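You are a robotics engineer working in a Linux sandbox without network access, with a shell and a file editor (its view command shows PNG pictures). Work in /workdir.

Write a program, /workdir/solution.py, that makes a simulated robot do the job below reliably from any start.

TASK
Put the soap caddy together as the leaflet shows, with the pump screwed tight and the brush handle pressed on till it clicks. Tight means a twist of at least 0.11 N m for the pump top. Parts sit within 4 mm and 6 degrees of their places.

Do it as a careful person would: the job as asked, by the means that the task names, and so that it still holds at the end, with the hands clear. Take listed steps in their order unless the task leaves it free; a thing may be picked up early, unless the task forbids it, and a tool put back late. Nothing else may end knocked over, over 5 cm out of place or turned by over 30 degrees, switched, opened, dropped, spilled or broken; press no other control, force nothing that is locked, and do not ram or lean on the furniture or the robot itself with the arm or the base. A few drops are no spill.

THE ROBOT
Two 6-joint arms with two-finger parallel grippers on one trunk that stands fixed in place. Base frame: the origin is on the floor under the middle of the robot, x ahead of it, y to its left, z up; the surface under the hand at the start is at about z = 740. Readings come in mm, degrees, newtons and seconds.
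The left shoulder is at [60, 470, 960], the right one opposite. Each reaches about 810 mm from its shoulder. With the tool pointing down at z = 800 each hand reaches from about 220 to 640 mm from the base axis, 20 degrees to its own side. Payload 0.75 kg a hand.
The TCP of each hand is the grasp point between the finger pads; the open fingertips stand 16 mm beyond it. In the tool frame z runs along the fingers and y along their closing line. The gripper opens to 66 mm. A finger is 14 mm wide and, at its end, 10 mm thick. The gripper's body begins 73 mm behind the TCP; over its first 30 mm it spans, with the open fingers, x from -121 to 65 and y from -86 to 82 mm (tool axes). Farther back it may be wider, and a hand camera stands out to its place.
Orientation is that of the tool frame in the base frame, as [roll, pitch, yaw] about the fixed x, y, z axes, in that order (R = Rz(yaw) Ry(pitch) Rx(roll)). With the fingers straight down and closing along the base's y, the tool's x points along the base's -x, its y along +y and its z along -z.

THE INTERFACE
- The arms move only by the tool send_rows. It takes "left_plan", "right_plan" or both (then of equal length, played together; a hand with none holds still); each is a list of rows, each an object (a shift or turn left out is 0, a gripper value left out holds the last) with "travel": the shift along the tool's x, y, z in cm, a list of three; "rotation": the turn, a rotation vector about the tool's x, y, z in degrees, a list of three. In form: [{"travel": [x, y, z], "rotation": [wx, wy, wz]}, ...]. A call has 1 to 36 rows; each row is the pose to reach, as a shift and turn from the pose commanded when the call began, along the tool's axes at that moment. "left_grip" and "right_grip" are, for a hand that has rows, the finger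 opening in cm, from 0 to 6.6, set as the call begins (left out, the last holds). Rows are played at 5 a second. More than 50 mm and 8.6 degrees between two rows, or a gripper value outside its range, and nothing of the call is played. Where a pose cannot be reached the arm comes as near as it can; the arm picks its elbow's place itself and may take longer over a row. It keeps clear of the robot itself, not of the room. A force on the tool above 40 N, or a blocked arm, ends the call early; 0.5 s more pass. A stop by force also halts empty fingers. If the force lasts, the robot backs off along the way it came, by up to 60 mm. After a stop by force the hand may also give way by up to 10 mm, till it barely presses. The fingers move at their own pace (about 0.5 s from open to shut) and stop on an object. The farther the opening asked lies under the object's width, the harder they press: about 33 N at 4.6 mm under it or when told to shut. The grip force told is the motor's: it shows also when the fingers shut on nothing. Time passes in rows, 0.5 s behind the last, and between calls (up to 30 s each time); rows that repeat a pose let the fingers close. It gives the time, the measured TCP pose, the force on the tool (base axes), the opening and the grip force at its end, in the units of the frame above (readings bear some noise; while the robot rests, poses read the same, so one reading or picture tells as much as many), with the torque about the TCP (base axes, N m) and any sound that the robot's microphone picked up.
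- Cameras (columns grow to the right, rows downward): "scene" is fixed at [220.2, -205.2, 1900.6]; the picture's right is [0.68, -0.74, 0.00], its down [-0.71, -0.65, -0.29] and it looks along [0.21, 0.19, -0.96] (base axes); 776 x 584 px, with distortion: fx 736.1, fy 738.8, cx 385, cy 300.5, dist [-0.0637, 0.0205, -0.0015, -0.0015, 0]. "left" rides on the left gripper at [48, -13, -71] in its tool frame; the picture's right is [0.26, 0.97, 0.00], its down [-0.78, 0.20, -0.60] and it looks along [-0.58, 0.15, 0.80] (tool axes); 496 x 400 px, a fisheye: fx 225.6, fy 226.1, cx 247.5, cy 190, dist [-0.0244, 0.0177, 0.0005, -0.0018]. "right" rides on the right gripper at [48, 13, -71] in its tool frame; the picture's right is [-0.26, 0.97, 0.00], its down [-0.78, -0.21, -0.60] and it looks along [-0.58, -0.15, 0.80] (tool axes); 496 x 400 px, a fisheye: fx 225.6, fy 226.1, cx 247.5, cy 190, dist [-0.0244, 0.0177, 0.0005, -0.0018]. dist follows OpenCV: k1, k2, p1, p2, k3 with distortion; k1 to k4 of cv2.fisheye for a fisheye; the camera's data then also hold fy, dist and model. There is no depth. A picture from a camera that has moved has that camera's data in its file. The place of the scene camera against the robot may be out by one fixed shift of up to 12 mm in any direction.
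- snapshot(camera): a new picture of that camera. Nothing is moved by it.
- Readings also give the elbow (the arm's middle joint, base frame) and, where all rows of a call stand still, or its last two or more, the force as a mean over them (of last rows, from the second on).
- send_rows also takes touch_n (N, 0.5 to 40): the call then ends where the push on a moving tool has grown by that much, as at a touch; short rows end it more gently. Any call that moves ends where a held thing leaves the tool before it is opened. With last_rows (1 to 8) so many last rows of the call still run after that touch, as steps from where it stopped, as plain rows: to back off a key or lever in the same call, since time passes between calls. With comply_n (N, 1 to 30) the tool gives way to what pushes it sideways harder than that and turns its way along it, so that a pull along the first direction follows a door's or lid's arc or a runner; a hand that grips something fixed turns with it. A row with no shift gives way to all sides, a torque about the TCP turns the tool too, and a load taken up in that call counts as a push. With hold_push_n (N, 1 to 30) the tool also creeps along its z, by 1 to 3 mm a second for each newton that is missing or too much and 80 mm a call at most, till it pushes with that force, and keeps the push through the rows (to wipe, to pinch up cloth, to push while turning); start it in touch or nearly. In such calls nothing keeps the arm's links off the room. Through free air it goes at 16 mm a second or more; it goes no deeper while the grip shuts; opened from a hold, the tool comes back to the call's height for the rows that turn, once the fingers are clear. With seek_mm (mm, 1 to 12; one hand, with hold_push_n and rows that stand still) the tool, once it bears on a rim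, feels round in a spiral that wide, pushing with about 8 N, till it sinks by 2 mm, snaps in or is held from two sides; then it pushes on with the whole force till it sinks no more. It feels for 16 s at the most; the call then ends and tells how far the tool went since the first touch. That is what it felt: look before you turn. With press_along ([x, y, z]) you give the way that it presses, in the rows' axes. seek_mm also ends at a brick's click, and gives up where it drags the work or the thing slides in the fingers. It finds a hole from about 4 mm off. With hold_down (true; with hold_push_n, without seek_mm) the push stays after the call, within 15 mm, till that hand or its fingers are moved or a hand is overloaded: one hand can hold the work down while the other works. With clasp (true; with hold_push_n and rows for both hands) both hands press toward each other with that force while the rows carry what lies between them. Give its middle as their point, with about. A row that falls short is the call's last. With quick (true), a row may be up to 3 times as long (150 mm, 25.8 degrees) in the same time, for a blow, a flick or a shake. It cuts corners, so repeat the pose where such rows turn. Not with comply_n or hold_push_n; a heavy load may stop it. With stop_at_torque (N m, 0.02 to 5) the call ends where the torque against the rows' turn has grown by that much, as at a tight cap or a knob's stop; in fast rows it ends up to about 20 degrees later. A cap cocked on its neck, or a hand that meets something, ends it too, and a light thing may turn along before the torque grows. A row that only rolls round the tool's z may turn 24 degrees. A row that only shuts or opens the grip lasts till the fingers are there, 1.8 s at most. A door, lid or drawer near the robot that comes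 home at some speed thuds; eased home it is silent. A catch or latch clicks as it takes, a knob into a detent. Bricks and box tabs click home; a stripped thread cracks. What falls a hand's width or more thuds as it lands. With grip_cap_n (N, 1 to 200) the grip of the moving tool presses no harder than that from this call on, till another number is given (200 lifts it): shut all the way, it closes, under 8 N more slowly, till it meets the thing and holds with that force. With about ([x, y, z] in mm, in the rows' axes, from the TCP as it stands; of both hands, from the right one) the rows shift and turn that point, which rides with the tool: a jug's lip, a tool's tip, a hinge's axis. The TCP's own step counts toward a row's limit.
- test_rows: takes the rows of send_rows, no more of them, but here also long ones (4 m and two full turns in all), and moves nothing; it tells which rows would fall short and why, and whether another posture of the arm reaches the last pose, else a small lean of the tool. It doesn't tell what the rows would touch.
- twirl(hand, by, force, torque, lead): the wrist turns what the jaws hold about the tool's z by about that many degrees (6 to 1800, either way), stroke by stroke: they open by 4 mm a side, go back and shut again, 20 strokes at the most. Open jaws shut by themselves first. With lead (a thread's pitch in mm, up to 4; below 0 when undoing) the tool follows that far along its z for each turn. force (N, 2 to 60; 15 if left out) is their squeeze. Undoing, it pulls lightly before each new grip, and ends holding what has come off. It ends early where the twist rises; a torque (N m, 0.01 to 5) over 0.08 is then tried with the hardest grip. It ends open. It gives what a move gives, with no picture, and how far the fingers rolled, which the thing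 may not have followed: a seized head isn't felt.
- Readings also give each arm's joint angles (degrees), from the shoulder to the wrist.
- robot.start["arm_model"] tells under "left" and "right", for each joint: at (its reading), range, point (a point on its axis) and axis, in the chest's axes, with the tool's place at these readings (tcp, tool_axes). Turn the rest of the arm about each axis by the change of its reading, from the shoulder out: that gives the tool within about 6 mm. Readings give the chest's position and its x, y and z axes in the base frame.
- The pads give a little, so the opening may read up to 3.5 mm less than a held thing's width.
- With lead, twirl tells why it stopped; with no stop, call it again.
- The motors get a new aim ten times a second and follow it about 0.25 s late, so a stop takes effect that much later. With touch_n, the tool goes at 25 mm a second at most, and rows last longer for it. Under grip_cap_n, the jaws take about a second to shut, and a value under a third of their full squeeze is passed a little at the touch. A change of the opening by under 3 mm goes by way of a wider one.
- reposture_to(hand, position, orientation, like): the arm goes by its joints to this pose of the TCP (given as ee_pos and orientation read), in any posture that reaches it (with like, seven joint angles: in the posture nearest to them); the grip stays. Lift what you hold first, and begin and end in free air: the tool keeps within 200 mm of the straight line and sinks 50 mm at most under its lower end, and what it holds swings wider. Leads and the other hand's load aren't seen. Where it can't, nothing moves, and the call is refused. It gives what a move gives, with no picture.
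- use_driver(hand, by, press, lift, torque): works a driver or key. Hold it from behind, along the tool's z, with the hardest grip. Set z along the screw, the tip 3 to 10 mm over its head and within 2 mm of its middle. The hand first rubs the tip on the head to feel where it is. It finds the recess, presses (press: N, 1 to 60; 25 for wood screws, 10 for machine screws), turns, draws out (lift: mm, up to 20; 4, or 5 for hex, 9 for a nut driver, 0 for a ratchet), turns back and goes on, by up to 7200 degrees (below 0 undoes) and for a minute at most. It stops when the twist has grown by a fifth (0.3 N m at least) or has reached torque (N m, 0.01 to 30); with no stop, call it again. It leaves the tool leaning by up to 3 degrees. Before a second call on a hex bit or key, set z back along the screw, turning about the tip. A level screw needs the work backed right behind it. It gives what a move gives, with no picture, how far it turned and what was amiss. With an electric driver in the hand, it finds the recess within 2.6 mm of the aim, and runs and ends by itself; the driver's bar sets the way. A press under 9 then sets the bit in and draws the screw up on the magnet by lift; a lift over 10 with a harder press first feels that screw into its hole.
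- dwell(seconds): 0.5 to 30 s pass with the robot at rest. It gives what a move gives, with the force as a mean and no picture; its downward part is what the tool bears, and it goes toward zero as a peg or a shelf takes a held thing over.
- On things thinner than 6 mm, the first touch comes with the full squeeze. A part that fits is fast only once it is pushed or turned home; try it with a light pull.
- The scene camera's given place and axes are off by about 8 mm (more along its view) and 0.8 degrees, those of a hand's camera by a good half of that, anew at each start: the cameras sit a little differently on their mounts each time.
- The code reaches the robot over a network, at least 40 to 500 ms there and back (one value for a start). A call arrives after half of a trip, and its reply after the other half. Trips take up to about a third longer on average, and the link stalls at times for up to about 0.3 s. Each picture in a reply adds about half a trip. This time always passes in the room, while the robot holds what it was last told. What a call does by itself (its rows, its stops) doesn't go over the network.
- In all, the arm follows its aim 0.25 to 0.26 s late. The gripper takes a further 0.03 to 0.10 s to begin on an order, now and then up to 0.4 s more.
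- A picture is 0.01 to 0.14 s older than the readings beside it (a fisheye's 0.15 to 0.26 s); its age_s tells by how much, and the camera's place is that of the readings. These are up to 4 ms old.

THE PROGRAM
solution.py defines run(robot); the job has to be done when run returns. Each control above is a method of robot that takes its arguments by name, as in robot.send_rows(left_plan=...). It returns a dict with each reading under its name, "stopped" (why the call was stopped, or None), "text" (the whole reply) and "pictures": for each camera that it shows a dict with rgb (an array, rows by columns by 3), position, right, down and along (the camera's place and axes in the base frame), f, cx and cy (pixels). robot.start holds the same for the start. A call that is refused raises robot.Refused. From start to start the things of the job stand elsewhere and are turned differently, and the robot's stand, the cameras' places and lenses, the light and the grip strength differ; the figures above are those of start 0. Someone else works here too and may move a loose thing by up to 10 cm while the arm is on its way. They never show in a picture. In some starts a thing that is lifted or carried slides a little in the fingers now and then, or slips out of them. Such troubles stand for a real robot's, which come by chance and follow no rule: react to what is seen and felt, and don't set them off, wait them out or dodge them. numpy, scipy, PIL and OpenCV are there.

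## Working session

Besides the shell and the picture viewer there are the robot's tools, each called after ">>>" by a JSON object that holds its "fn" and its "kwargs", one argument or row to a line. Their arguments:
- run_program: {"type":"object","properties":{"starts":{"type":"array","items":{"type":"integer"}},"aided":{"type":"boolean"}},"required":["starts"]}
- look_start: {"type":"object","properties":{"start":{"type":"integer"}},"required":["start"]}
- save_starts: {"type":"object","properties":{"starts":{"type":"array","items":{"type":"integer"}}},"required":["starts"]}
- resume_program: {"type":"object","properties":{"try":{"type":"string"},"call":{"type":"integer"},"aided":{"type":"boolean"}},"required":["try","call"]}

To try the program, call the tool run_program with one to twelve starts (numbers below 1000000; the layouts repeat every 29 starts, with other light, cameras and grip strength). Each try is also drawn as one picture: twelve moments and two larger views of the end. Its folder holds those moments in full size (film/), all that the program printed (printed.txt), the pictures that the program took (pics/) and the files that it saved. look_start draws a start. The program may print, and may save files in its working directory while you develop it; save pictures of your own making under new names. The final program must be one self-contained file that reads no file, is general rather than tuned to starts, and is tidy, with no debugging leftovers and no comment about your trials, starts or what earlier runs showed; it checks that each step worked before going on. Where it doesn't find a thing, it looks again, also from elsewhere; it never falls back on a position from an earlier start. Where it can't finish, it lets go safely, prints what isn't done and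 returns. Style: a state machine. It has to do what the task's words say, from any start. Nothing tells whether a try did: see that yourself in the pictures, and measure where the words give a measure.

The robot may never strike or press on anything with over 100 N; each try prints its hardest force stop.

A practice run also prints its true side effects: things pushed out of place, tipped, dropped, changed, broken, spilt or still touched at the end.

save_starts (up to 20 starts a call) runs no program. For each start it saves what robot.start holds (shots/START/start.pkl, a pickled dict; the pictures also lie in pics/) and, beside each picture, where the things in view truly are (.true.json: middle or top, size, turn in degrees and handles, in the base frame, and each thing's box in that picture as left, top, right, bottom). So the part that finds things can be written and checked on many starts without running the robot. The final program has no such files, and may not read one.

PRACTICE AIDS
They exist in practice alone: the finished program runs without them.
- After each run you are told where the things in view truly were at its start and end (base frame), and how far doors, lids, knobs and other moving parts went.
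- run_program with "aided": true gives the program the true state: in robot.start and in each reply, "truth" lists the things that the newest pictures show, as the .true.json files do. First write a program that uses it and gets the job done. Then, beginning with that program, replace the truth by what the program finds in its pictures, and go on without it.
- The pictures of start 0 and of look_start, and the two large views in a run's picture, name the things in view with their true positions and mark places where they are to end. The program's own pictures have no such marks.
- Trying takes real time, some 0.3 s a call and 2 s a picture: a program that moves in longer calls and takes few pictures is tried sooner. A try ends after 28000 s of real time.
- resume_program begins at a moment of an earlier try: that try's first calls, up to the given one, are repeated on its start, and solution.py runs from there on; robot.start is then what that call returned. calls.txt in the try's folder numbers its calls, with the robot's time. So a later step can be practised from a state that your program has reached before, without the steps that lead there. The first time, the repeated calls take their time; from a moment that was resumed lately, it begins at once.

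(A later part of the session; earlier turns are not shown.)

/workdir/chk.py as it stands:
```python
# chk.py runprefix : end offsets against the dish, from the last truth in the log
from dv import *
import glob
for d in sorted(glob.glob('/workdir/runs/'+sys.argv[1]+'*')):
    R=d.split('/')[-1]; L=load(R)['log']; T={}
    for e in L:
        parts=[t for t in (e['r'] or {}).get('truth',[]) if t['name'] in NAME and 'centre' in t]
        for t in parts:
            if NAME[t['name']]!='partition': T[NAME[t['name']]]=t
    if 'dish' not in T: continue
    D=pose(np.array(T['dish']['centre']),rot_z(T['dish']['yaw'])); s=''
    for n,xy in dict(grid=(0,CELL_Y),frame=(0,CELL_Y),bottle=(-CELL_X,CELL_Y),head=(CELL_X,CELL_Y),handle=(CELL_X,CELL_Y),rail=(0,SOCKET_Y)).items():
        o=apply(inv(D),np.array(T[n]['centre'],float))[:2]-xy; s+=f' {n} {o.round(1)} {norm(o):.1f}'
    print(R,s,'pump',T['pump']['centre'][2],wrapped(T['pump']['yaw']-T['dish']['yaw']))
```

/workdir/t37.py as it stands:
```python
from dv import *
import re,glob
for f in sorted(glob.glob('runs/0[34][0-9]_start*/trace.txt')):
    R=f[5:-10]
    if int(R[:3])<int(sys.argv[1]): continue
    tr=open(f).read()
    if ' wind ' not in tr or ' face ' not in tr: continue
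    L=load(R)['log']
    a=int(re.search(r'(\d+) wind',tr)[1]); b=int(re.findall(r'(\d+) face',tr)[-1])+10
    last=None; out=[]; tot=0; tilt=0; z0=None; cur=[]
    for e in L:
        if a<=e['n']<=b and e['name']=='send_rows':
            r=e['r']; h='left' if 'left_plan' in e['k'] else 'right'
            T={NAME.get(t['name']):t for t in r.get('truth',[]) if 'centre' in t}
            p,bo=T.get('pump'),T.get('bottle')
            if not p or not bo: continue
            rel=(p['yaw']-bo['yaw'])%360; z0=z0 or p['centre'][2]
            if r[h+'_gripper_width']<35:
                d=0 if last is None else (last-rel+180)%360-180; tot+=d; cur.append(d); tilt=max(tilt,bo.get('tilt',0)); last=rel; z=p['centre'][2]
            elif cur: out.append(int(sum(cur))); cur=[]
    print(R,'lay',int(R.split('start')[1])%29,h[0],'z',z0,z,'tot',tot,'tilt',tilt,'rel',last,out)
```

```bash
cd /workdir; cp final_v1.py solution.py; ls; wc -l src/*.py final_v1.py; export OMP_NUM_THREADS=1 OPENBLAS_NUM_THREADS=1; python chk.py 048; python t37.py 48
```

```text
__pycache__
ba.py
ba0.pkl
ba1.pkl
ba2.pkl
ba2.py
ba3.pkl
ba3.py
ba4.pkl
bav.py
chk.py
cm.py
cpix.pkl
cpix2.pkl
cs2.py
cs3.py
cstat.pkl
cstat.py
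dev.json
devlib.py
dump.py
dv.py
e1.py
e10.py
e2.py
e3.py
e4.py
e5.py
e6.py
e7.py
e8.py
e9.py
ed.py
endchk.py
ent.py
exp1.py
exp2.py
exp3.py
exp4.py
explib.py
fin.sh
final_v1.py
fing.pkl
fing.py
fing2.py
geo.py
jc.py
kin.py
ks.py
mdl.py
mk.sh
mont.py
mv.py
ov.py
ov2.py
p0.txt
p1.txt
parts0.py
pics
pumps.py
pumps0.pkl
pumps1.pkl
rd.py
runs
shots
show.py
solution.py
src
src_v1
src_v2
src_v3
src_v4
src_v5
src_v6
src_v7
src_v8
src_v9
st.py
start0
t.py
t1.py
t10.py
t11.py
t12.py
t13.py
t14.py
t15.py
t16.py
t17.py
t18.py
t19.py
t2.py
t20.py
t21.py
t22.py
t23.py
t24.py
t25.py
t26.py
t27.py
t28.py
t29.py
t3.py
t30.py
t31.py
t32.py
t33.py
t34.py
t35.py
t36.py
t37.py
t38.py
t39.py
t4.py
t40.py
t41.py
t42.py
t5.py
t6.py
t7.py
t8.py
t9.py
tc.py
tf.py
tk.py
tp.py
tp2.py
tp3.py
tr.py
ts.py
tx.py
v
vd.py
vd1.pkl
vd2.pkl
vd2.py
   178 src/a_geo.py
   287 src/b_shape.py
    50 src/c_hand.py
   241 src/d_view.py
   562 src/e_world.py
   541 src/f_plan.py
   291 src/g_arm.py
   646 src/h_job.py
  2776 final_v1.py
  5572 total
048_start1010  grid [ 0.2 -0.1] 0.3 frame [-0.8  0.9] 1.2 bottle [-0.2  1.7] 1.7 head [-2.4  2.1] 3.2 handle [-2.4  2.1] 3.2 rail [ 0.4 -0.2] 0.4 pump 847.0 -1.0
048_start1011  grid [-0.2 -0.1] 0.3 frame [-0.3 -1.1] 1.2 bottle [-1.1 -2.9] 3.1 head [ 0.4 -0.3] 0.6 handle [ 0.4 -0.3] 0.6 rail [ 0.2 -0.1] 0.2 pump 847.0 1.0
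048_start1012  grid [-1.2 -0. ] 1.2 frame [-1.2 -0. ] 1.2 bottle [-1.8  1.2] 2.1 head [ 0.3 -1.3] 1.4 handle [ 0.3 -1.3] 1.4 rail [ 0.1 -1.1] 1.1 pump 847.0 0.0
048_start1013  grid [-0.5 -0.1] 0.5 frame [-1.5  0.8] 1.8 bottle [0.  0.4] 0.4 head [-0.1  0.4] 0.4 handle [-0.1  0.4] 0.4 rail [-0.3 -0.2] 0.3 pump 847.0 2.0
048_start1014  grid [ 0.2 -0.2] 0.3 frame [0.1 0.7] 0.7 bottle [ 1.9 -0. ] 1.9 head [-0.7  0.7] 1.0 handle [-0.7  0.7] 1.0 rail [0.1 0.3] 0.3 pump 847.0 1.0
048_start1016  grid [ 0.8 -0.2] 0.8 frame [-0.1  0.9] 0.9 bottle [0.3 2. ] 2.0 head [-1.6 -0.2] 1.6 handle [-1.6 -0.2] 1.6 rail [ 0.1 -1.1] 1.1 pump 847.0 1.0
048_start1017  grid [-0.8 -0.2] 0.8 frame [1.1 0.9] 1.5 bottle [ 1.6 -0.2] 1.6 head [ 1.  -0.9] 1.3 handle [ 1.  -0.9] 1.3 rail [-0.2 -0.1] 0.2 pump 847.0 0.0
048_start1019  grid [0.5 0.6] 0.7 frame [-0.7 -0.2] 0.7 bottle [-0.3  0.2] 0.4 head [0.1 0.2] 0.2 handle [0.1 0.2] 0.2 rail [0.2 0.5] 0.5 pump 847.0 2.0
048_start1026  grid [-0.  -0.1] 0.1 frame [-0.1  0.9] 0.9 bottle [-0.7  0.9] 1.1 head [ 0.6 -0.2] 0.6 handle [ 0.6 -0.2] 0.6 rail [-0.6 -0.2] 0.6 pump 847.0 1.0
048_start1027  grid [ 0.2 -0.1] 0.3 frame [-0.8 -0.1] 0.8 bottle [-0.2  1.7] 1.7 head [-0.3 -0.9] 0.9 handle [-0.3 -0.9] 0.9 rail [ 0.4 -0.2] 0.4 pump 847.0 -1.0
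048_start1010 lay 24 r z 856.0 847.0 tot 1080.0 tilt 1 rel 328.0 [178, 178, 178, 178, 179, 176, 13, 0, 0]
048_start1011 lay 25 l z 856.0 848.0 tot 1080.0 tilt 2 rel 322.0 [178, 177, 179, 177, 179, 177, 13, 0, 0]
048_start1012 lay 26 r z 856.0 848.0 tot 1080.0 tilt 1 rel 56.0 [177, 179, 177, 178, 177, 176, 8, 3, 5, 0]
048_start1013 lay 27 l z 856.0 847.0 tot 1081.0 tilt 1 rel 223.0 [179, 178, 179, 180, 178, 177, 10, 0, 0]
048_start1014 lay 28 l z 856.0 847.0 tot 1080.0 tilt 1 rel 45.0 [177, 178, 178, 178, 179, 176, 14, 0, 0]
048_start1016 lay 1 l z 856.0 847.0 tot 1080.0 tilt 1 rel 112.0 [178, 178, 177, 178, 178, 175, 16, 0, 0]
048_start1017 lay 2 r z 856.0 848.0 tot 1074.0 tilt 1 rel 206.0 [177, 177, 178, 177, 179, 177, 8, 1, 0]
048_start1019 lay 4 r z 856.0 847.0 tot 1079.0 tilt 1 rel 298.0 [177, 175, 177, 178, 178, 179, 15, 0, 0, 0, 0, 0, 0, 0]
048_start1026 lay 11 l z 856.0 847.0 tot 1080.0 tilt 1 rel 308.0 [179, 178, 178, 177, 178, 177, 14, -1]
048_start1027 lay 12 l z 856.0 847.0 tot 1080.0 tilt 1 rel 90.0 [178, 179, 178, 178, 178, 172, 17, 0, 0]
```

```bash
cd /workdir; cat src/h_job.py
```

```text
from g_arm import *
# ---------------------------------------------------------------- the job

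TABLE_SPOTS = [np.array([x, y]) for x in (330, 510, 690) for y in (-340, -170, 0, 170, 340)]
TABLE_GRID = np.stack(np.meshgrid(*(np.arange(low, high, 5) for low, high in zip(*WORKSPACE))), -1)[:, :, 2]
LEAFLET_SPOTS = [np.array([x, y]) for x in (700, 820) for y in (-160, -40, 80, 200)]
OVERVIEWS = ((400, 190, 960, -35, 0), (420, 90, 930, 25, -20), (400, 170, 920, -90, 15))  # x, y, z, yaw, lean
AT_COLLAR, AT_HEAD, OVER_NOZZLE = 76.0, 94.0, 123.0  # heights of the tool along the pump
PUMP_WIDTH, PUMP_OPENING, PITCH, PUMP_HOME = {AT_COLLAR: 29.0, AT_HEAD: 21.0}, 48.0, 3.0, 41.0
SCREW_PUSH, TIGHT_PUSH, TIGHT_READING, DRAG_PUSH = 21.0, 25.0, 0.15, 8.0
STEP, MOST_LAG = 14.0, 7.0
MOST_TROUBLES, MOST_LEGS, MOST_STROKES = 30, 12, 20


class Stuck(Exception):
    """No way is left to go on with the job."""


class Job:
    """The state machine. Each state is a method that gives the next state, or None at the end.

    survey, calibrate: find the parts and the errors of the arms
    choose, examine:   take up the next step of the leaflet once the last one is seen to be done
    approach, grip, lift, carry, watch, insert, press, release, check: move one part
    drag, put_back:    slide a flat part into reach; set a badly held part down again
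    wind, stroke, face: screw the pump tight and turn its nozzle to the front
    centre:            set the finished brush in the middle of its cell
    recover, seek:     get the hands free after trouble and find what was lost
    inspect, finish:   look the caddy over, clear the hands and tell what isn't done
    """

    def __init__(self, robot):
        self.rig = Rig(robot)
        self.world, self.planner = self.rig.world, self.rig.planner
        self.todo, self.unfastened, self.hidden = list(PLACES), {"pump", "handle"}, set()
        self.failed, self.legs = [], dict.fromkeys(SHAPES, 0)
        self.name = self.leg = self.origin = self.first_sight = None
        self.troubles = self.clicks = self.nudges = self.strokes = self.tight_strokes = self.inspections = 0

    def run(self, state):
        while state:
            try:
                state = state()
            except Stuck as reason:
                print(f"Giving up: {reason}")
                state = self.finish
            except Exception as trouble:
                print(f"In {state.__name__}: {trouble}"[:160])
                print("  " + __import__("traceback").format_exc()) if not isinstance(trouble, Trouble) else None  # DEV
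                self.troubles += 1
                state = self.recover if self.troubles < MOST_TROUBLES else None if state == self.finish else self.finish

    # -- helpers

    @property
    def hand(self):
        return self.leg.hand

    def grip_pose(self):
        """Where the tool is to grip the part."""
        return self.world.where(self.name) @ self.leg.grip.tool

    def held_grip(self):
        """The grip as it has turned out."""
        return self.leg.grip._replace(tool=inv(self.world.where(self.name)) @ self.world.where(self.hand))

    def goal(self):
        """Where the part is to end; a round one may stay turned as it is."""
        goal = self.planner.goal(self.leg.place)
        if self.leg.place.turns == ROUND:
            return goal @ pose(R=rot_z(heading(goal[:3, :3].T @ self.world.where(self.name)[:3, 0])))
        return goal

    def over(self, goal, height):
        """The tool's pose that holds the part so high over a goal."""
        return shifted(goal, height * UP) @ self.held_grip().tool

    def height(self):
        """How high the part is over its goal."""
        return between(self.goal(), self.world.where(self.name))[2]

    def has_slid(self):
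        return norm(between(self.leg.grip.tool, self.held_grip().tool)) > 7

    def clicked(self):
        """Whether the part is the handle, and has been heard to snap onto the head."""
        if self.name == "handle" and self.leg.place.holder and self.rig.clicks > self.clicks:
            self.unfastened.discard("handle")
        return self.name == "handle" and "handle" not in self.unfastened

    def join_brush(self):
        """Enters the brush as one piece that stands upright where its handle is."""
        handle, floor = self.world.where("handle"), self.planner.goal(PLACES["head"])[2, 3]
        head = pose([*handle[:2, 3], floor], rot_z(heading(handle[:3, 0])))
        self.world.put("head", head, "frame", [1.5, 1.5, 0.3, 0.3, 0.3, 1])
        self.world.put("handle", head @ PLACES["handle"].seat, "head", [0.2, 0.2, 0.3, 0.3, 0.3, 1])

    def look_at_load(self, hand):
        """Looks how a part hangs in the fingers. A pump that rises from the thread brings the bottle along."""
        world, views = self.world, self.rig.views(hand)
        if world.held(hand) == "pump" and norm(self.planner.miss("pump")[:2]) < 40:
            poses = [world.where("pump") @ pose(turns * PITCH * UP) @ inv(PLACES["pump"].seat) for turns in (0, 2.5)]
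            if world.adopt(views, "bottle", poses, hand, [2, 1.5, 3, 2, 2, 2], FAIR_FIT):
                world.put("pump", world.where("pump"), "bottle", [1, 1, 1, 1, 1, 5])
        self.rig.observe(views, world.held(hand))

    def sense(self, *names):
        """Looks at the part and at what takes it. Those that are named have to be found."""
        holder = self.leg.place.holder
        beside = [name for name in (holder, self.name) if name and name not in names]
        return self.rig.look((self.hand, other(self.hand))[:2 if holder else 1], *filter(None, names), beside=beside)

    def jolt(self):
        """Allows for what takes the part having shifted in its own guides."""
        holder = self.leg.place.holder
        if holder in PLACES and holder in self.world.base:
            self.world.loosen(holder, np.array([1, 1, 0.1, 0.3, 0.3, 0.3]) * PLACES[holder].play / 4)

    def lower(self, top, bottom):
        """Lowers the part step by step, and stops if it lags behind."""
        for height in np.linspace(top, bottom, 1 + int(np.ceil((top - bottom) / STEP)))[1:]:
            self.rig.line(self.hand, self.over(self.goal(), height), 4, touching=True)
            print("  lowered", round(height, 1), self.planner.miss(self.name))  # DEV
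            if self.height() > max(height + MOST_LAG, 4):
                raise Trouble(f"the {self.name} catches")

    def wanted(self):
        """The lost parts, but for those that may still come to light as others are cleared away before their turn."""
        return [name for name in self.world.lost if name not in self.hidden or name in self.todo[:1]]

    def take_stock(self):
        """Lists the steps that aren't done, as far as is known."""
        seated = [name for name in PLACES if self.world.root(name) not in HANDS and name in self.world.known() and self.planner.seated(name)]
        for name in seated:
            if self.world.holder[name] != PLACES[name].holder:
                self.planner.settle(name)
        self.todo = [name for name in PLACES if name not in seated or name in self.unfastened]

    def review(self, scene):
        """Follows the things on the table that the scene camera doesn't see in their places any more."""
        world = self.world
        for name in world.known():
            if world.holder[name] is None and name != "leaflet" and world.shows(scene, name):
                share = world.fit(scene, name)[0]
                print("   review", name, round(share, 2)) if share < 0.7 else None  # DEV
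                if share < GOOD_FIT and world.find(scene, name, [apply(world.where(name), SHAPES[name].middle)[:2]], 130, 0.8):
                    print(f"The {name} has moved.")

    def overviews(self):
        """Takes pictures of the table with each hand's camera from a few sides, one at a time."""
        for hand, side in zip(HANDS, (1, -1)):
            for x, y, z, yaw, lean in OVERVIEWS:
                self.rig.park(other(hand))
                self.rig.travel(hand, inverse(hand, pose((x, side * y, z), rot_z(side * yaw) @ rot_y(lean) @ DOWN)))
                yield from self.rig.views(hand)
        self.rig.park(*HANDS)

    def look_closely(self, name, M, scene, shun, least):
        """Searches for a part around a pose with the hands' cameras. Gives whether that share of its edges was found."""
        views = self.rig.look_around(name, M, shun)
        self.rig.observe(views)
        return self.world.search_around([scene] + views, name, M, least)

    def fallen_home(self, name):
        """The place of a part that was lost over it, in a list that is empty otherwise."""
        if name not in PLACES or name not in self.world.base or PLACES[name].holder not in self.world.known():
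            return []
        goal = self.planner.goal(PLACES[name])
        return [goal] if norm(between(goal, self.world.where(name))[:2]) < 60 else []

    def plan(self):
        """The next leg for the part, or for one that lies on it."""
        world, planner, name = self.world, self.planner, self.name
        toll = 3 + 2 * self.legs[name]
        if world.holder[name] in HANDS:
            moves = Moves(planner, name, self.failed)
            return (moves.best(toll) if name == self.todo[0] else moves.detour()) or moves.aside()
        above = [(SHAPES[name], shifted(world.where(name), 10 * UP))]
        for n in self.todo[1:]:
            if n in world.known() and world.holder[n] is None and world.where(n)[2, 3] > world.where(name)[2, 3] + 4 \
                    and clearance(above, [(SHAPES[n], world.where(n))], 3) < 3:
                self.name = n
                return Moves(planner, n, self.failed).detour()
        leg = Moves(planner, name, self.failed).best(toll)
        if name == PARTITIONS[0] and all(world.holder[n] == "stand" for n in PARTITIONS):
            world.swap(*PARTITIONS)
            swapped = Moves(planner, name, self.failed).best(toll)
            if swapped and (not leg or swapped.cost < leg.cost):
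                return swapped
            world.swap(*PARTITIONS)
        return leg

    # -- states: finding the parts

    def survey(self):
        rig, world = self.rig, self.world
        for hand in HANDS:
            rig.follow(hand, [self.planner.home[hand]], WIDE)
        scene, = rig.views("scene")
        world.find(scene, "leaflet", LEAFLET_SPOTS, 75, 0.8)
        for name in RESTS:
            if name not in ("leaflet", *PARTITIONS) and not world.find(scene, name, TABLE_SPOTS, 95, 0.72):
                world.lost.append(name)
        self.first_sight = scene, world.parts()
        corners = np.vstack([self.planner.area * 0.2 + 0.8 * self.planner.area.mean(0)]
                            + [apply(M, shape.corners)[:, :2] for shape, M in world.parts(["leaflet"])])
        self.planner.area = np.array([corners.min(0), corners.max(0)])
        return self.calibrate

    def calibrate(self):
        """Shows each hand's camera the table, which tells how its arm's readings are off."""
        mounted = dict.fromkeys(HANDS, False)
        for view in self.overviews():
            mounted[view.camera] = mounted[view.camera] or self.world.find_fingers(view)
            self.rig.observe([view])
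        return self.choose

    def seek(self):
        """Searches for a lost part with the scene camera, then with the hands' cameras, and looks closely at the likeliest spots."""
        rig, world = self.rig, self.world
        self.name = name = self.wanted()[0]
        rig.park(*HANDS)
        scene, = views = rig.views("scene")
        self.review(scene)
        last, shun = [], []

        def confirmed(guesses, least=SURE_FIT):
            return any(self.look_closely(name, M, scene, shun, least) for M in distinct(name, guesses, 12))

        if name in world.base:
            scene.discount(*self.first_sight)
            last = [world.where(name)]
        first = world.sighted(scene, name, TABLE_SPOTS) + self.fallen_home(name)
        if confirmed(first + (world.hunt(views, name, *WORKSPACE, 5)[:2] + last if last else [])):
            return self.choose
        for view in self.overviews():
            rig.observe([view])
            views.append(view)
            if confirmed(world.sighted(view, name, TABLE_SPOTS)):
                return self.choose
        leads = [resting(name, RESTS[name][0][0], spot[:2], 0) for spot in itertools.islice(world.leads(views, name, TABLE_GRID), 8)]
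        if confirmed(last + leads + first + world.hunt(views, name, *WORKSPACE, 5)[:2], GOOD_FIT):
            return self.choose
        if last or name not in self.todo[1:]:
            raise Stuck(f"the {name} isn't to be found")
        self.hidden.add(name)
        return self.choose

    # -- states: moving a part

    def choose(self):
        world, planner = self.world, self.planner
        if not self.wanted():
            self.take_stock()
        if self.wanted():
            return self.seek
        if not self.todo:
            return self.inspect if self.inspections < 3 else self.finish
        held = world.held("left") or world.held("right")
        self.name, self.leg = held or self.todo[0], None
        if self.name == "pump" and not held and planner.seated("pump"):
            return self.wind
        if self.name == "frame" and world.riders("frame"):
            raise Stuck("the frame has shifted with parts in it")
        if not held:
            self.review(*self.rig.views("scene"))
        for planner.cramped in (False, True):
            self.leg = self.plan()
            if self.leg:
                break
        self.legs[self.name] += 1 if self.leg else 3
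        if self.legs[self.name] > MOST_LEGS:
            raise Stuck(f"no way is left to move the {self.name}")
        return self.examine if not self.leg else self.carry if held else self.approach

    def examine(self):
        """Looks closely at a part that seems out of reach."""
        self.world.loosen(self.name, [3, 3, 1, 2, 2, 3])
        self.rig.observe(self.rig.look_around(self.name, self.world.where(self.name), []), self.name)
        return self.choose

    def approach(self):
        """Brings the hand before the part, looking at it from above, from the standoff and from close by."""
        rig, world, name, hand, grip = self.rig, self.world, self.name, self.hand, self.leg.grip
        planned = world.where(name)
        world.loosen(name, [1.5, 1.5, 0.3, 0.3, 0.3, 1])
        rig.park(other(hand))
        for distance, height in ((STANDOFF, 60), (STANDOFF, 0), (sunk(name, grip) + 8, 0)):
            M = backed(self.grip_pose(), distance)
            q = inverse(hand, M)
            if height:
                q = None if q is None or world.holder[name] in HANDS else self.planner.raised(hand, q, height)
                if q is None or clearance(arm_things(hand, q, WIDE)[:3], self.planner.obstacles(), 10) < 10:
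                    continue
                rig.travel(hand, q, WIDE)
            elif distance == STANDOFF:
< truncated lines 297-360 >
...ouching=True)
        self.leg = self.leg._replace(place=Place(None, self.origin))
        return self.release

    def carry(self):
        rig, place, hand = self.rig, self.leg.place, self.hand
        rig.make_room(other(hand))
        q = inverse(hand, self.over(self.planner.goal(place), 0 if self.leg.then else place.entry + HOVER))
        rig.travel(hand, q if q is None or self.leg.then else self.planner.raised(hand, q, 25))
        self.world.loosen(self.name, [2, 0.3, 3, 2, 4.5, 0.5])
        if self.leg.then:
            rig.look([hand], self.name)
            self.leg = self.leg.then
            return self.approach
        return self.watch if place.holder else self.insert

    def watch(self):
        """The free hand takes a place from which it sees the part go in."""
        world, place, hand, watcher = self.world, self.leg.place, self.hand, other(self.hand)
        goal = self.planner.goal(place)
        poses = [self.over(goal, h) for h in (*place.gates, 0, place.entry + HOVER)] + [backed(self.over(goal, 0), STANDOFF)]
        postures = [q for q in (inverse(hand, M) for M in poses) if q is not None] + [world.joints(hand)]
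        keep_off = [thing for q in postures for thing in arm_things(hand, q, self.leg.grip.opening)[:3]]
        keep_off.append((SHAPES[self.name], world.where(self.name)))
        subjects = [(SHAPES[self.name], shifted(goal, (place.gates[-1] + 4) * UP)), (SHAPES[place.holder], world.where(place.holder))]
        if not self.rig.take_viewpoint(watcher, subjects, goal[:3, 3] + place.entry * UP, keep_off, []):
            self.rig.park(watcher)
        return self.insert

    def insert(self):
        """Lines the part up over each of its guides in turn and lowers it through them."""
        rig, name, hand, place = self.rig, self.name, self.hand, self.leg.place
        self.sense(place.holder, name)
        if self.has_slid():
            return self.choose
        rig.travel(hand, inverse(hand, self.over(self.planner.goal(place), place.entry + HOVER - 4)))
        for gate, below in zip(place.gates, (*(g + 5 for g in place.gates[1:]), 0)):
            foot = apply(inv(self.held_grip().tool), (place.entry - gate) * UP)
            rig.arrive(hand, self.over(self.goal(), gate + 5), foot, -UP, 1.5, 1)
            if name not in self.sense(name):
                raise Trouble(f"the {name} isn't to be seen")
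            if self.has_slid():
                raise Trouble(f"the {name} has slid in the fingers")
            print("  hover", self.planner.miss(name), np.sqrt(np.diag(self.world.doubt(name, (0, 0, 0), place.holder))))  # DEV
            rig.arrive(hand, self.over(self.goal(), gate + 3), foot, -UP, 0.6, 4)
            print("  settled", self.planner.miss(name))  # DEV
            self.lower(gate, max(gate - STEP, -4))
            if gate - STEP > below:
                self.lower(gate - STEP, below)
        if not place.gates:
            rig.line(hand, self.over(self.goal(), 0), 6, touching=True)
        return self.press

    def press(self):
        """Presses the part home; the handle has to click."""
        rig, world, name, hand, place = self.rig, self.world, self.name, self.hand, self.leg.place
        for push in (place.push, place.push + 7):
            if not self.clicked():
                rig.press(hand, shifted(world.where(hand), -UP), push, inv(self.held_grip().tool)[:3, 3])
            if place.holder is None or self.clicked():
                return self.release
            world.loosen(name, [0.5, 0.3, 0.5, 0.5, 1, 0.5])
            self.jolt()
            self.sense()
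            print("  pressed", self.planner.miss(name), rig.reading[hand + "_wrist_force"], rig.clicks)  # DEV
            if name != "handle" and self.planner.seated(name):
                return self.release
        raise Trouble(f"the {name} doesn't go home")

    def release(self):
        world, name = self.world, self.name
        self.rig.relax(self.hand)
        world.put(name, world.where(name), self.leg.place.holder, [1, 1, 0.7, 1, 1, 1])
        if self.clicked():
            self.join_brush()
        elif name == "grid" and self.planner.seated(name):
            self.planner.settle(name)
        self.rig.withdraw(self.hand, self.leg.grip.opening)
        return self.check

    def check(self):
        """Looks how the part has come to rest. The brush is gripped again if it stands off the middle of its cell."""
        self.jolt()
        self.sense(self.name)
        print("  placed", self.name, self.planner.miss(self.name))  # DEV
        if self.clicked():
            self.join_brush()
            print("  brush", self.planner.off_centre("head"))  # DEV
            return self.grip if 1.5 + 0.4 * self.nudges < norm(self.planner.off_centre("head")) < 8 else self.choose
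        if self.planner.seated(self.name):
            self.planner.settle(self.name)
        if self.name == "pump":
            self.tight_strokes = 0
        return self.choose

    def centre(self):
        """Lifts the brush a little and sets it down in the middle of its cell."""
        rig, world, hand = self.rig, self.world, self.hand
        self.nudges += 1
        world.put("head", world.where("handle") @ inv(PLACES["handle"].seat), "frame", [1] * 6)
        end = shifted(world.where(hand), self.planner.off_centre("head"))
        rig.arrive(hand, shifted(end, 2.5 * UP), FINGERTIP, -UP, 0.5)
        rig.line(hand, end, 3, touching=True)
        return self.release

    # -- states: screwing the pump on

    def over_pump(self, hand, height, roll):
        """The posture with the tool at that height along the pump, and the wrist at that roll.

        The tool leans if that spares the arm: freely high up, and where it grips only if it has to.
        """
        tips, above = apply(self.world.where("pump"), height * UP - FINGERTIP), max(height - AT_HEAD, 0)
        axis = unit(np.cross(tips - SHOULDER[hand], UP))
        postures = {lean: inverse(hand, pose(tips, from_vector(lean * axis) @ DOWN) @ pose(-FINGERTIP)) for lean in np.arange(5 + above / 4)}
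        q = postures[min(postures, key=lambda lean: (strain(postures[lean]) + lean * (0.2 if above else 2), -lean))]
        return None if q is None else np.r_[q[:5], roll]

    def first_roll(self):
        """The roll that has the nozzle between the fingers, with the wrist wound back."""
        tool = forward(self.hand, self.over_pump(self.hand, AT_HEAD, 0))
        return np.clip(heading(tool[:3, :3].T @ self.world.where("pump")[:3, 1]) % 180 - 180, -155, -25)

    def askew(self):
        """The turn, in the way that tightens, and the shift that would set the bottle and its pump right."""
        turn = (heading(self.world.where("pump")[:3, 0]) - heading(self.world.where("dish")[:3, 0]) + 20) % 360 - 20
        return turn, self.planner.off_centre("bottle")

    def along_pump(self, heights, roll, pace, **options):
        """Takes the tool through those heights along the pump."""
        way = [self.over_pump(self.hand, height, roll) for height in heights]
        if any(q is None for q in way):
            raise Trouble(f"the {self.hand} arm doesn't reach the pump")
        self.rig.play(self.hand, eased([self.world.joints(self.hand)] + way, self.hand, pace), **options)
        M = forward(self.hand, way[-1])
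        if abs(self.world.where(self.hand)[2, 3] - M[2, 3]) > 9:
            raise Trouble(f"the {self.hand} hand catches on the pump")
        return M

    def take_pump(self, height):
        rig, hand = self.rig, self.hand
        M = self.along_pump((OVER_NOZZLE, AT_HEAD, height), self.first_roll(), 34, **{f"{hand}_grip": PUMP_OPENING / 10})
        rig.arrive(hand, M, np.zeros(3), -UP, 1.5)
        if abs(rig.fingers(hand, 0) - PUMP_WIDTH[height]) > 4:
            raise Trouble("the fingers missed the pump")

    def leave_pump(self, turned, sunk):
        rig, world, hand = self.rig, self.world, self.hand
        pump = inv(world.where("bottle")) @ world.where("pump")
        on_thread = pose((pump[2, 3] - sunk) * UP, rot_z(heading(pump[:3, 0]) - turned))
        world.put("pump", world.where("bottle") @ on_thread, "bottle", [0.3, 0.3, 1.5, 0.5, 0.5, 6])
        world.loosen("bottle", [1.3, 1.3, 0.1, 0.1, 0.1, 0.1])
        rig.relax(hand)
        rig.fingers(hand, PUMP_OPENING)
        self.along_pump((AT_HEAD + 5, OVER_NOZZLE), world.joints(hand)[5], 12)
        rig.look([hand], "pump")

    def wind(self):
        """Brings the nearer hand over the pump."""
        hand = min(HANDS, key=lambda hand: norm(SHOULDER[hand] - self.world.where("pump")[:3, 3]))
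        if self.over_pump(hand, AT_HEAD, 0) is None:
            raise Stuck("no hand gets over the pump")
        self.leg = Leg(0, hand, Grip(I4, PUMP_WIDTH[AT_HEAD], PUMP_OPENING, 0), PLACES["pump"])
        self.rig.park(other(hand))
        self.rig.travel(hand, self.over_pump(hand, OVER_NOZZLE, self.first_roll()), WIDE)
        self.rig.look([hand], "pump")
        return self.stroke if self.tight_strokes < 2 else self.face

    def stroke(self):
        """Half a turn of the pump. The hand bears down, so that the bottle stands still till the thread is tight.

        It grips the pump's head; if the fingers slide down on it, their tips come to rest on the collar.
        """
        rig, world, hand = self.rig, self.world, self.hand
        self.strokes += 1
        if self.strokes > MOST_STROKES:
            raise Stuck("the pump doesn't get tight")
        self.take_pump(AT_HEAD)
        start, top, twists = world.joints(hand), world.where(hand), []
        push = TIGHT_PUSH if self.tight_strokes else SCREW_PUSH
        down = (rig.posture(hand, shifted(top, -UP)) - start) * [1, 1, 1, 1, 1, 0]
        for rows in np.array_split(np.linspace(0, 1, 24), 3):
            depths = np.clip((top - world.where(hand))[2, 3] - 0.7, 0, 6) + (rows - rows[0]) * PITCH / 2
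            postures = start + np.outer(depths, down) + np.outer(rows, [0, 0, 0, 0, 0, 180])
            rig.play(hand, postures, True, push * np.minimum(0.4 + 10 * rows, 1), np.zeros(3))
            twists.append(rig.reading[f"{hand}_moment"][2])
        stiff = np.mean(twists[1:]) > TIGHT_READING
        self.leave_pump(180, 0 if stiff else PITCH / 2)
        height = between(world.where("bottle"), world.where("pump"))[2]
        print("  twists", twists, rig.reading[hand + "_wrist_force"], between(world.where("bottle"), world.where("pump")))  # DEV
        if height < PUMP_HOME:
            self.tight_strokes += 1 if stiff else 0.4
        return self.stroke if self.tight_strokes < 2 else self.face

    def face(self):
        """Turns the bottle by its pump till the nozzle points to the front, and sets it in the middle of its cell."""
        rig, world, hand = self.rig, self.world, self.hand
        for tries in range(6):
            turn, off = self.askew()
            print("  face", turn, off)  # DEV
            if abs(turn) < 3 and norm(off) < 1.2 + 0.4 * tries:
                break
            self.take_pump(AT_COLLAR)
            turn = min(turn, 160 - world.joints(hand)[5])
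            end = rig.posture(hand, shifted(world.where(hand), off))
            rig.play(hand, eased([world.joints(hand), end + [0, 0, 0, 0, 0, turn]], hand, 34), True)
            world.put("bottle", shifted(world.where("bottle"), off), "frame", [1, 1, 0.3, 0.3, 0.3, 1])
            self.leave_pump(turn, 0)
        self.unfastened.discard("pump")
        return self.choose

    # -- states: trouble and the end

    def let_go(self, hand, here=False):
        """Sets down what a hand holds: on a free spot if there is a way to one, else here where it is."""
        rig, world, name = self.rig, self.world, self.world.held(hand)
        leg = None if here else Moves(self.planner, name, []).aside()
        try:
            if leg:
                rig.travel(hand, inverse(hand, shifted(leg.place.seat, RISE * UP) @ leg.grip.tool))
            drop = next((d for d in range(250) if clearance([(SHAPES[name], shifted(world.where(name), -d * UP))], self.planner.obstacles(), 1) < 1), 0)
            rig.line(hand, shifted(world.where(hand), -(drop + 1) * UP), 6, touching=True)
        finally:
            world.lose(name)
            rig.withdraw(hand, world.opening[hand] + 13)

    def recover(self):
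        """Gets the hands clear of whatever they met; a part that has left the fingers is lost."""
        rig, world = self.rig, self.world
        rig.take(rig.robot.dwell(seconds=1))
        if self.leg:
            self.failed.append(self.leg)
            self.jolt()
        for hand in HANDS:
            name = world.held(hand)
            if name and not rig.gripping(hand):
                world.lose(name)
                rig.withdraw(hand, self.leg.grip.opening if self.leg else WIDE, 40)
            elif name in world.lost:
                self.let_go(hand)
            elif name and self.leg and self.clicked():
                return self.release
            elif name == "pump" and self.leg and self.leg.place.holder and self.planner.seated(name):
                return self.release
            elif name:
                self.rise_clear(hand, name)
            elif self.leg and hand == self.hand and not rig.parked(hand):
                rig.withdraw(hand, max(self.leg.grip.opening, world.opening[hand]), 40)
        return self.choose

    def rise_clear(self, hand, name):
        """Lifts a held part out of what it touches, and looks at it."""
        rig, world = self.rig, self.world
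        if clearance([(SHAPES[name], world.where(name))], self.planner.obstacles(), 8) < 8:
            rig.line(hand, forward(hand, self.planner.raised(hand, world.joints(hand), self.planner.rise(name))), 6, touching=True)
        world.loosen(name, [2, 0.5, 2, 1.5, 3, 1.5])
        self.look_at_load(hand)

    def inspect(self):
        """Looks the caddy over; what isn't in its place is done again."""
        rig, world = self.rig, self.world
        self.inspections += 1
        shown = [name for name in PLACES if name not in ("grid", "head")]
        for name in shown:
            world.loosen(name, [0.7, 0.7, 0.3, 0.5, 0.5, 0.5])
        rig.observe(rig.look_around("bottle", world.where("bottle"), []), *shown)
        turn, off = self.askew()
        if abs(turn) > 5 or norm(off) > 3.5:
            self.unfastened.add("pump")
        self.take_stock()
        print("  inspect", turn, off, {n: self.planner.miss(n) for n in PLACES})  # DEV
        return self.choose if self.todo and self.inspections < 3 else self.finish

    def finish(self):
        for hand in HANDS:
            try:
                if self.world.held(hand):
                    self.let_go(hand)
                self.rig.park(hand)
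            except Trouble as trouble:
                print(f"In finish: {trouble}")
        print(f"Not done: {', '.join(self.todo)}." if self.todo else "The soap caddy is together.")


def run(robot):
    job = Job(robot)
    job.run(job.survey)
```

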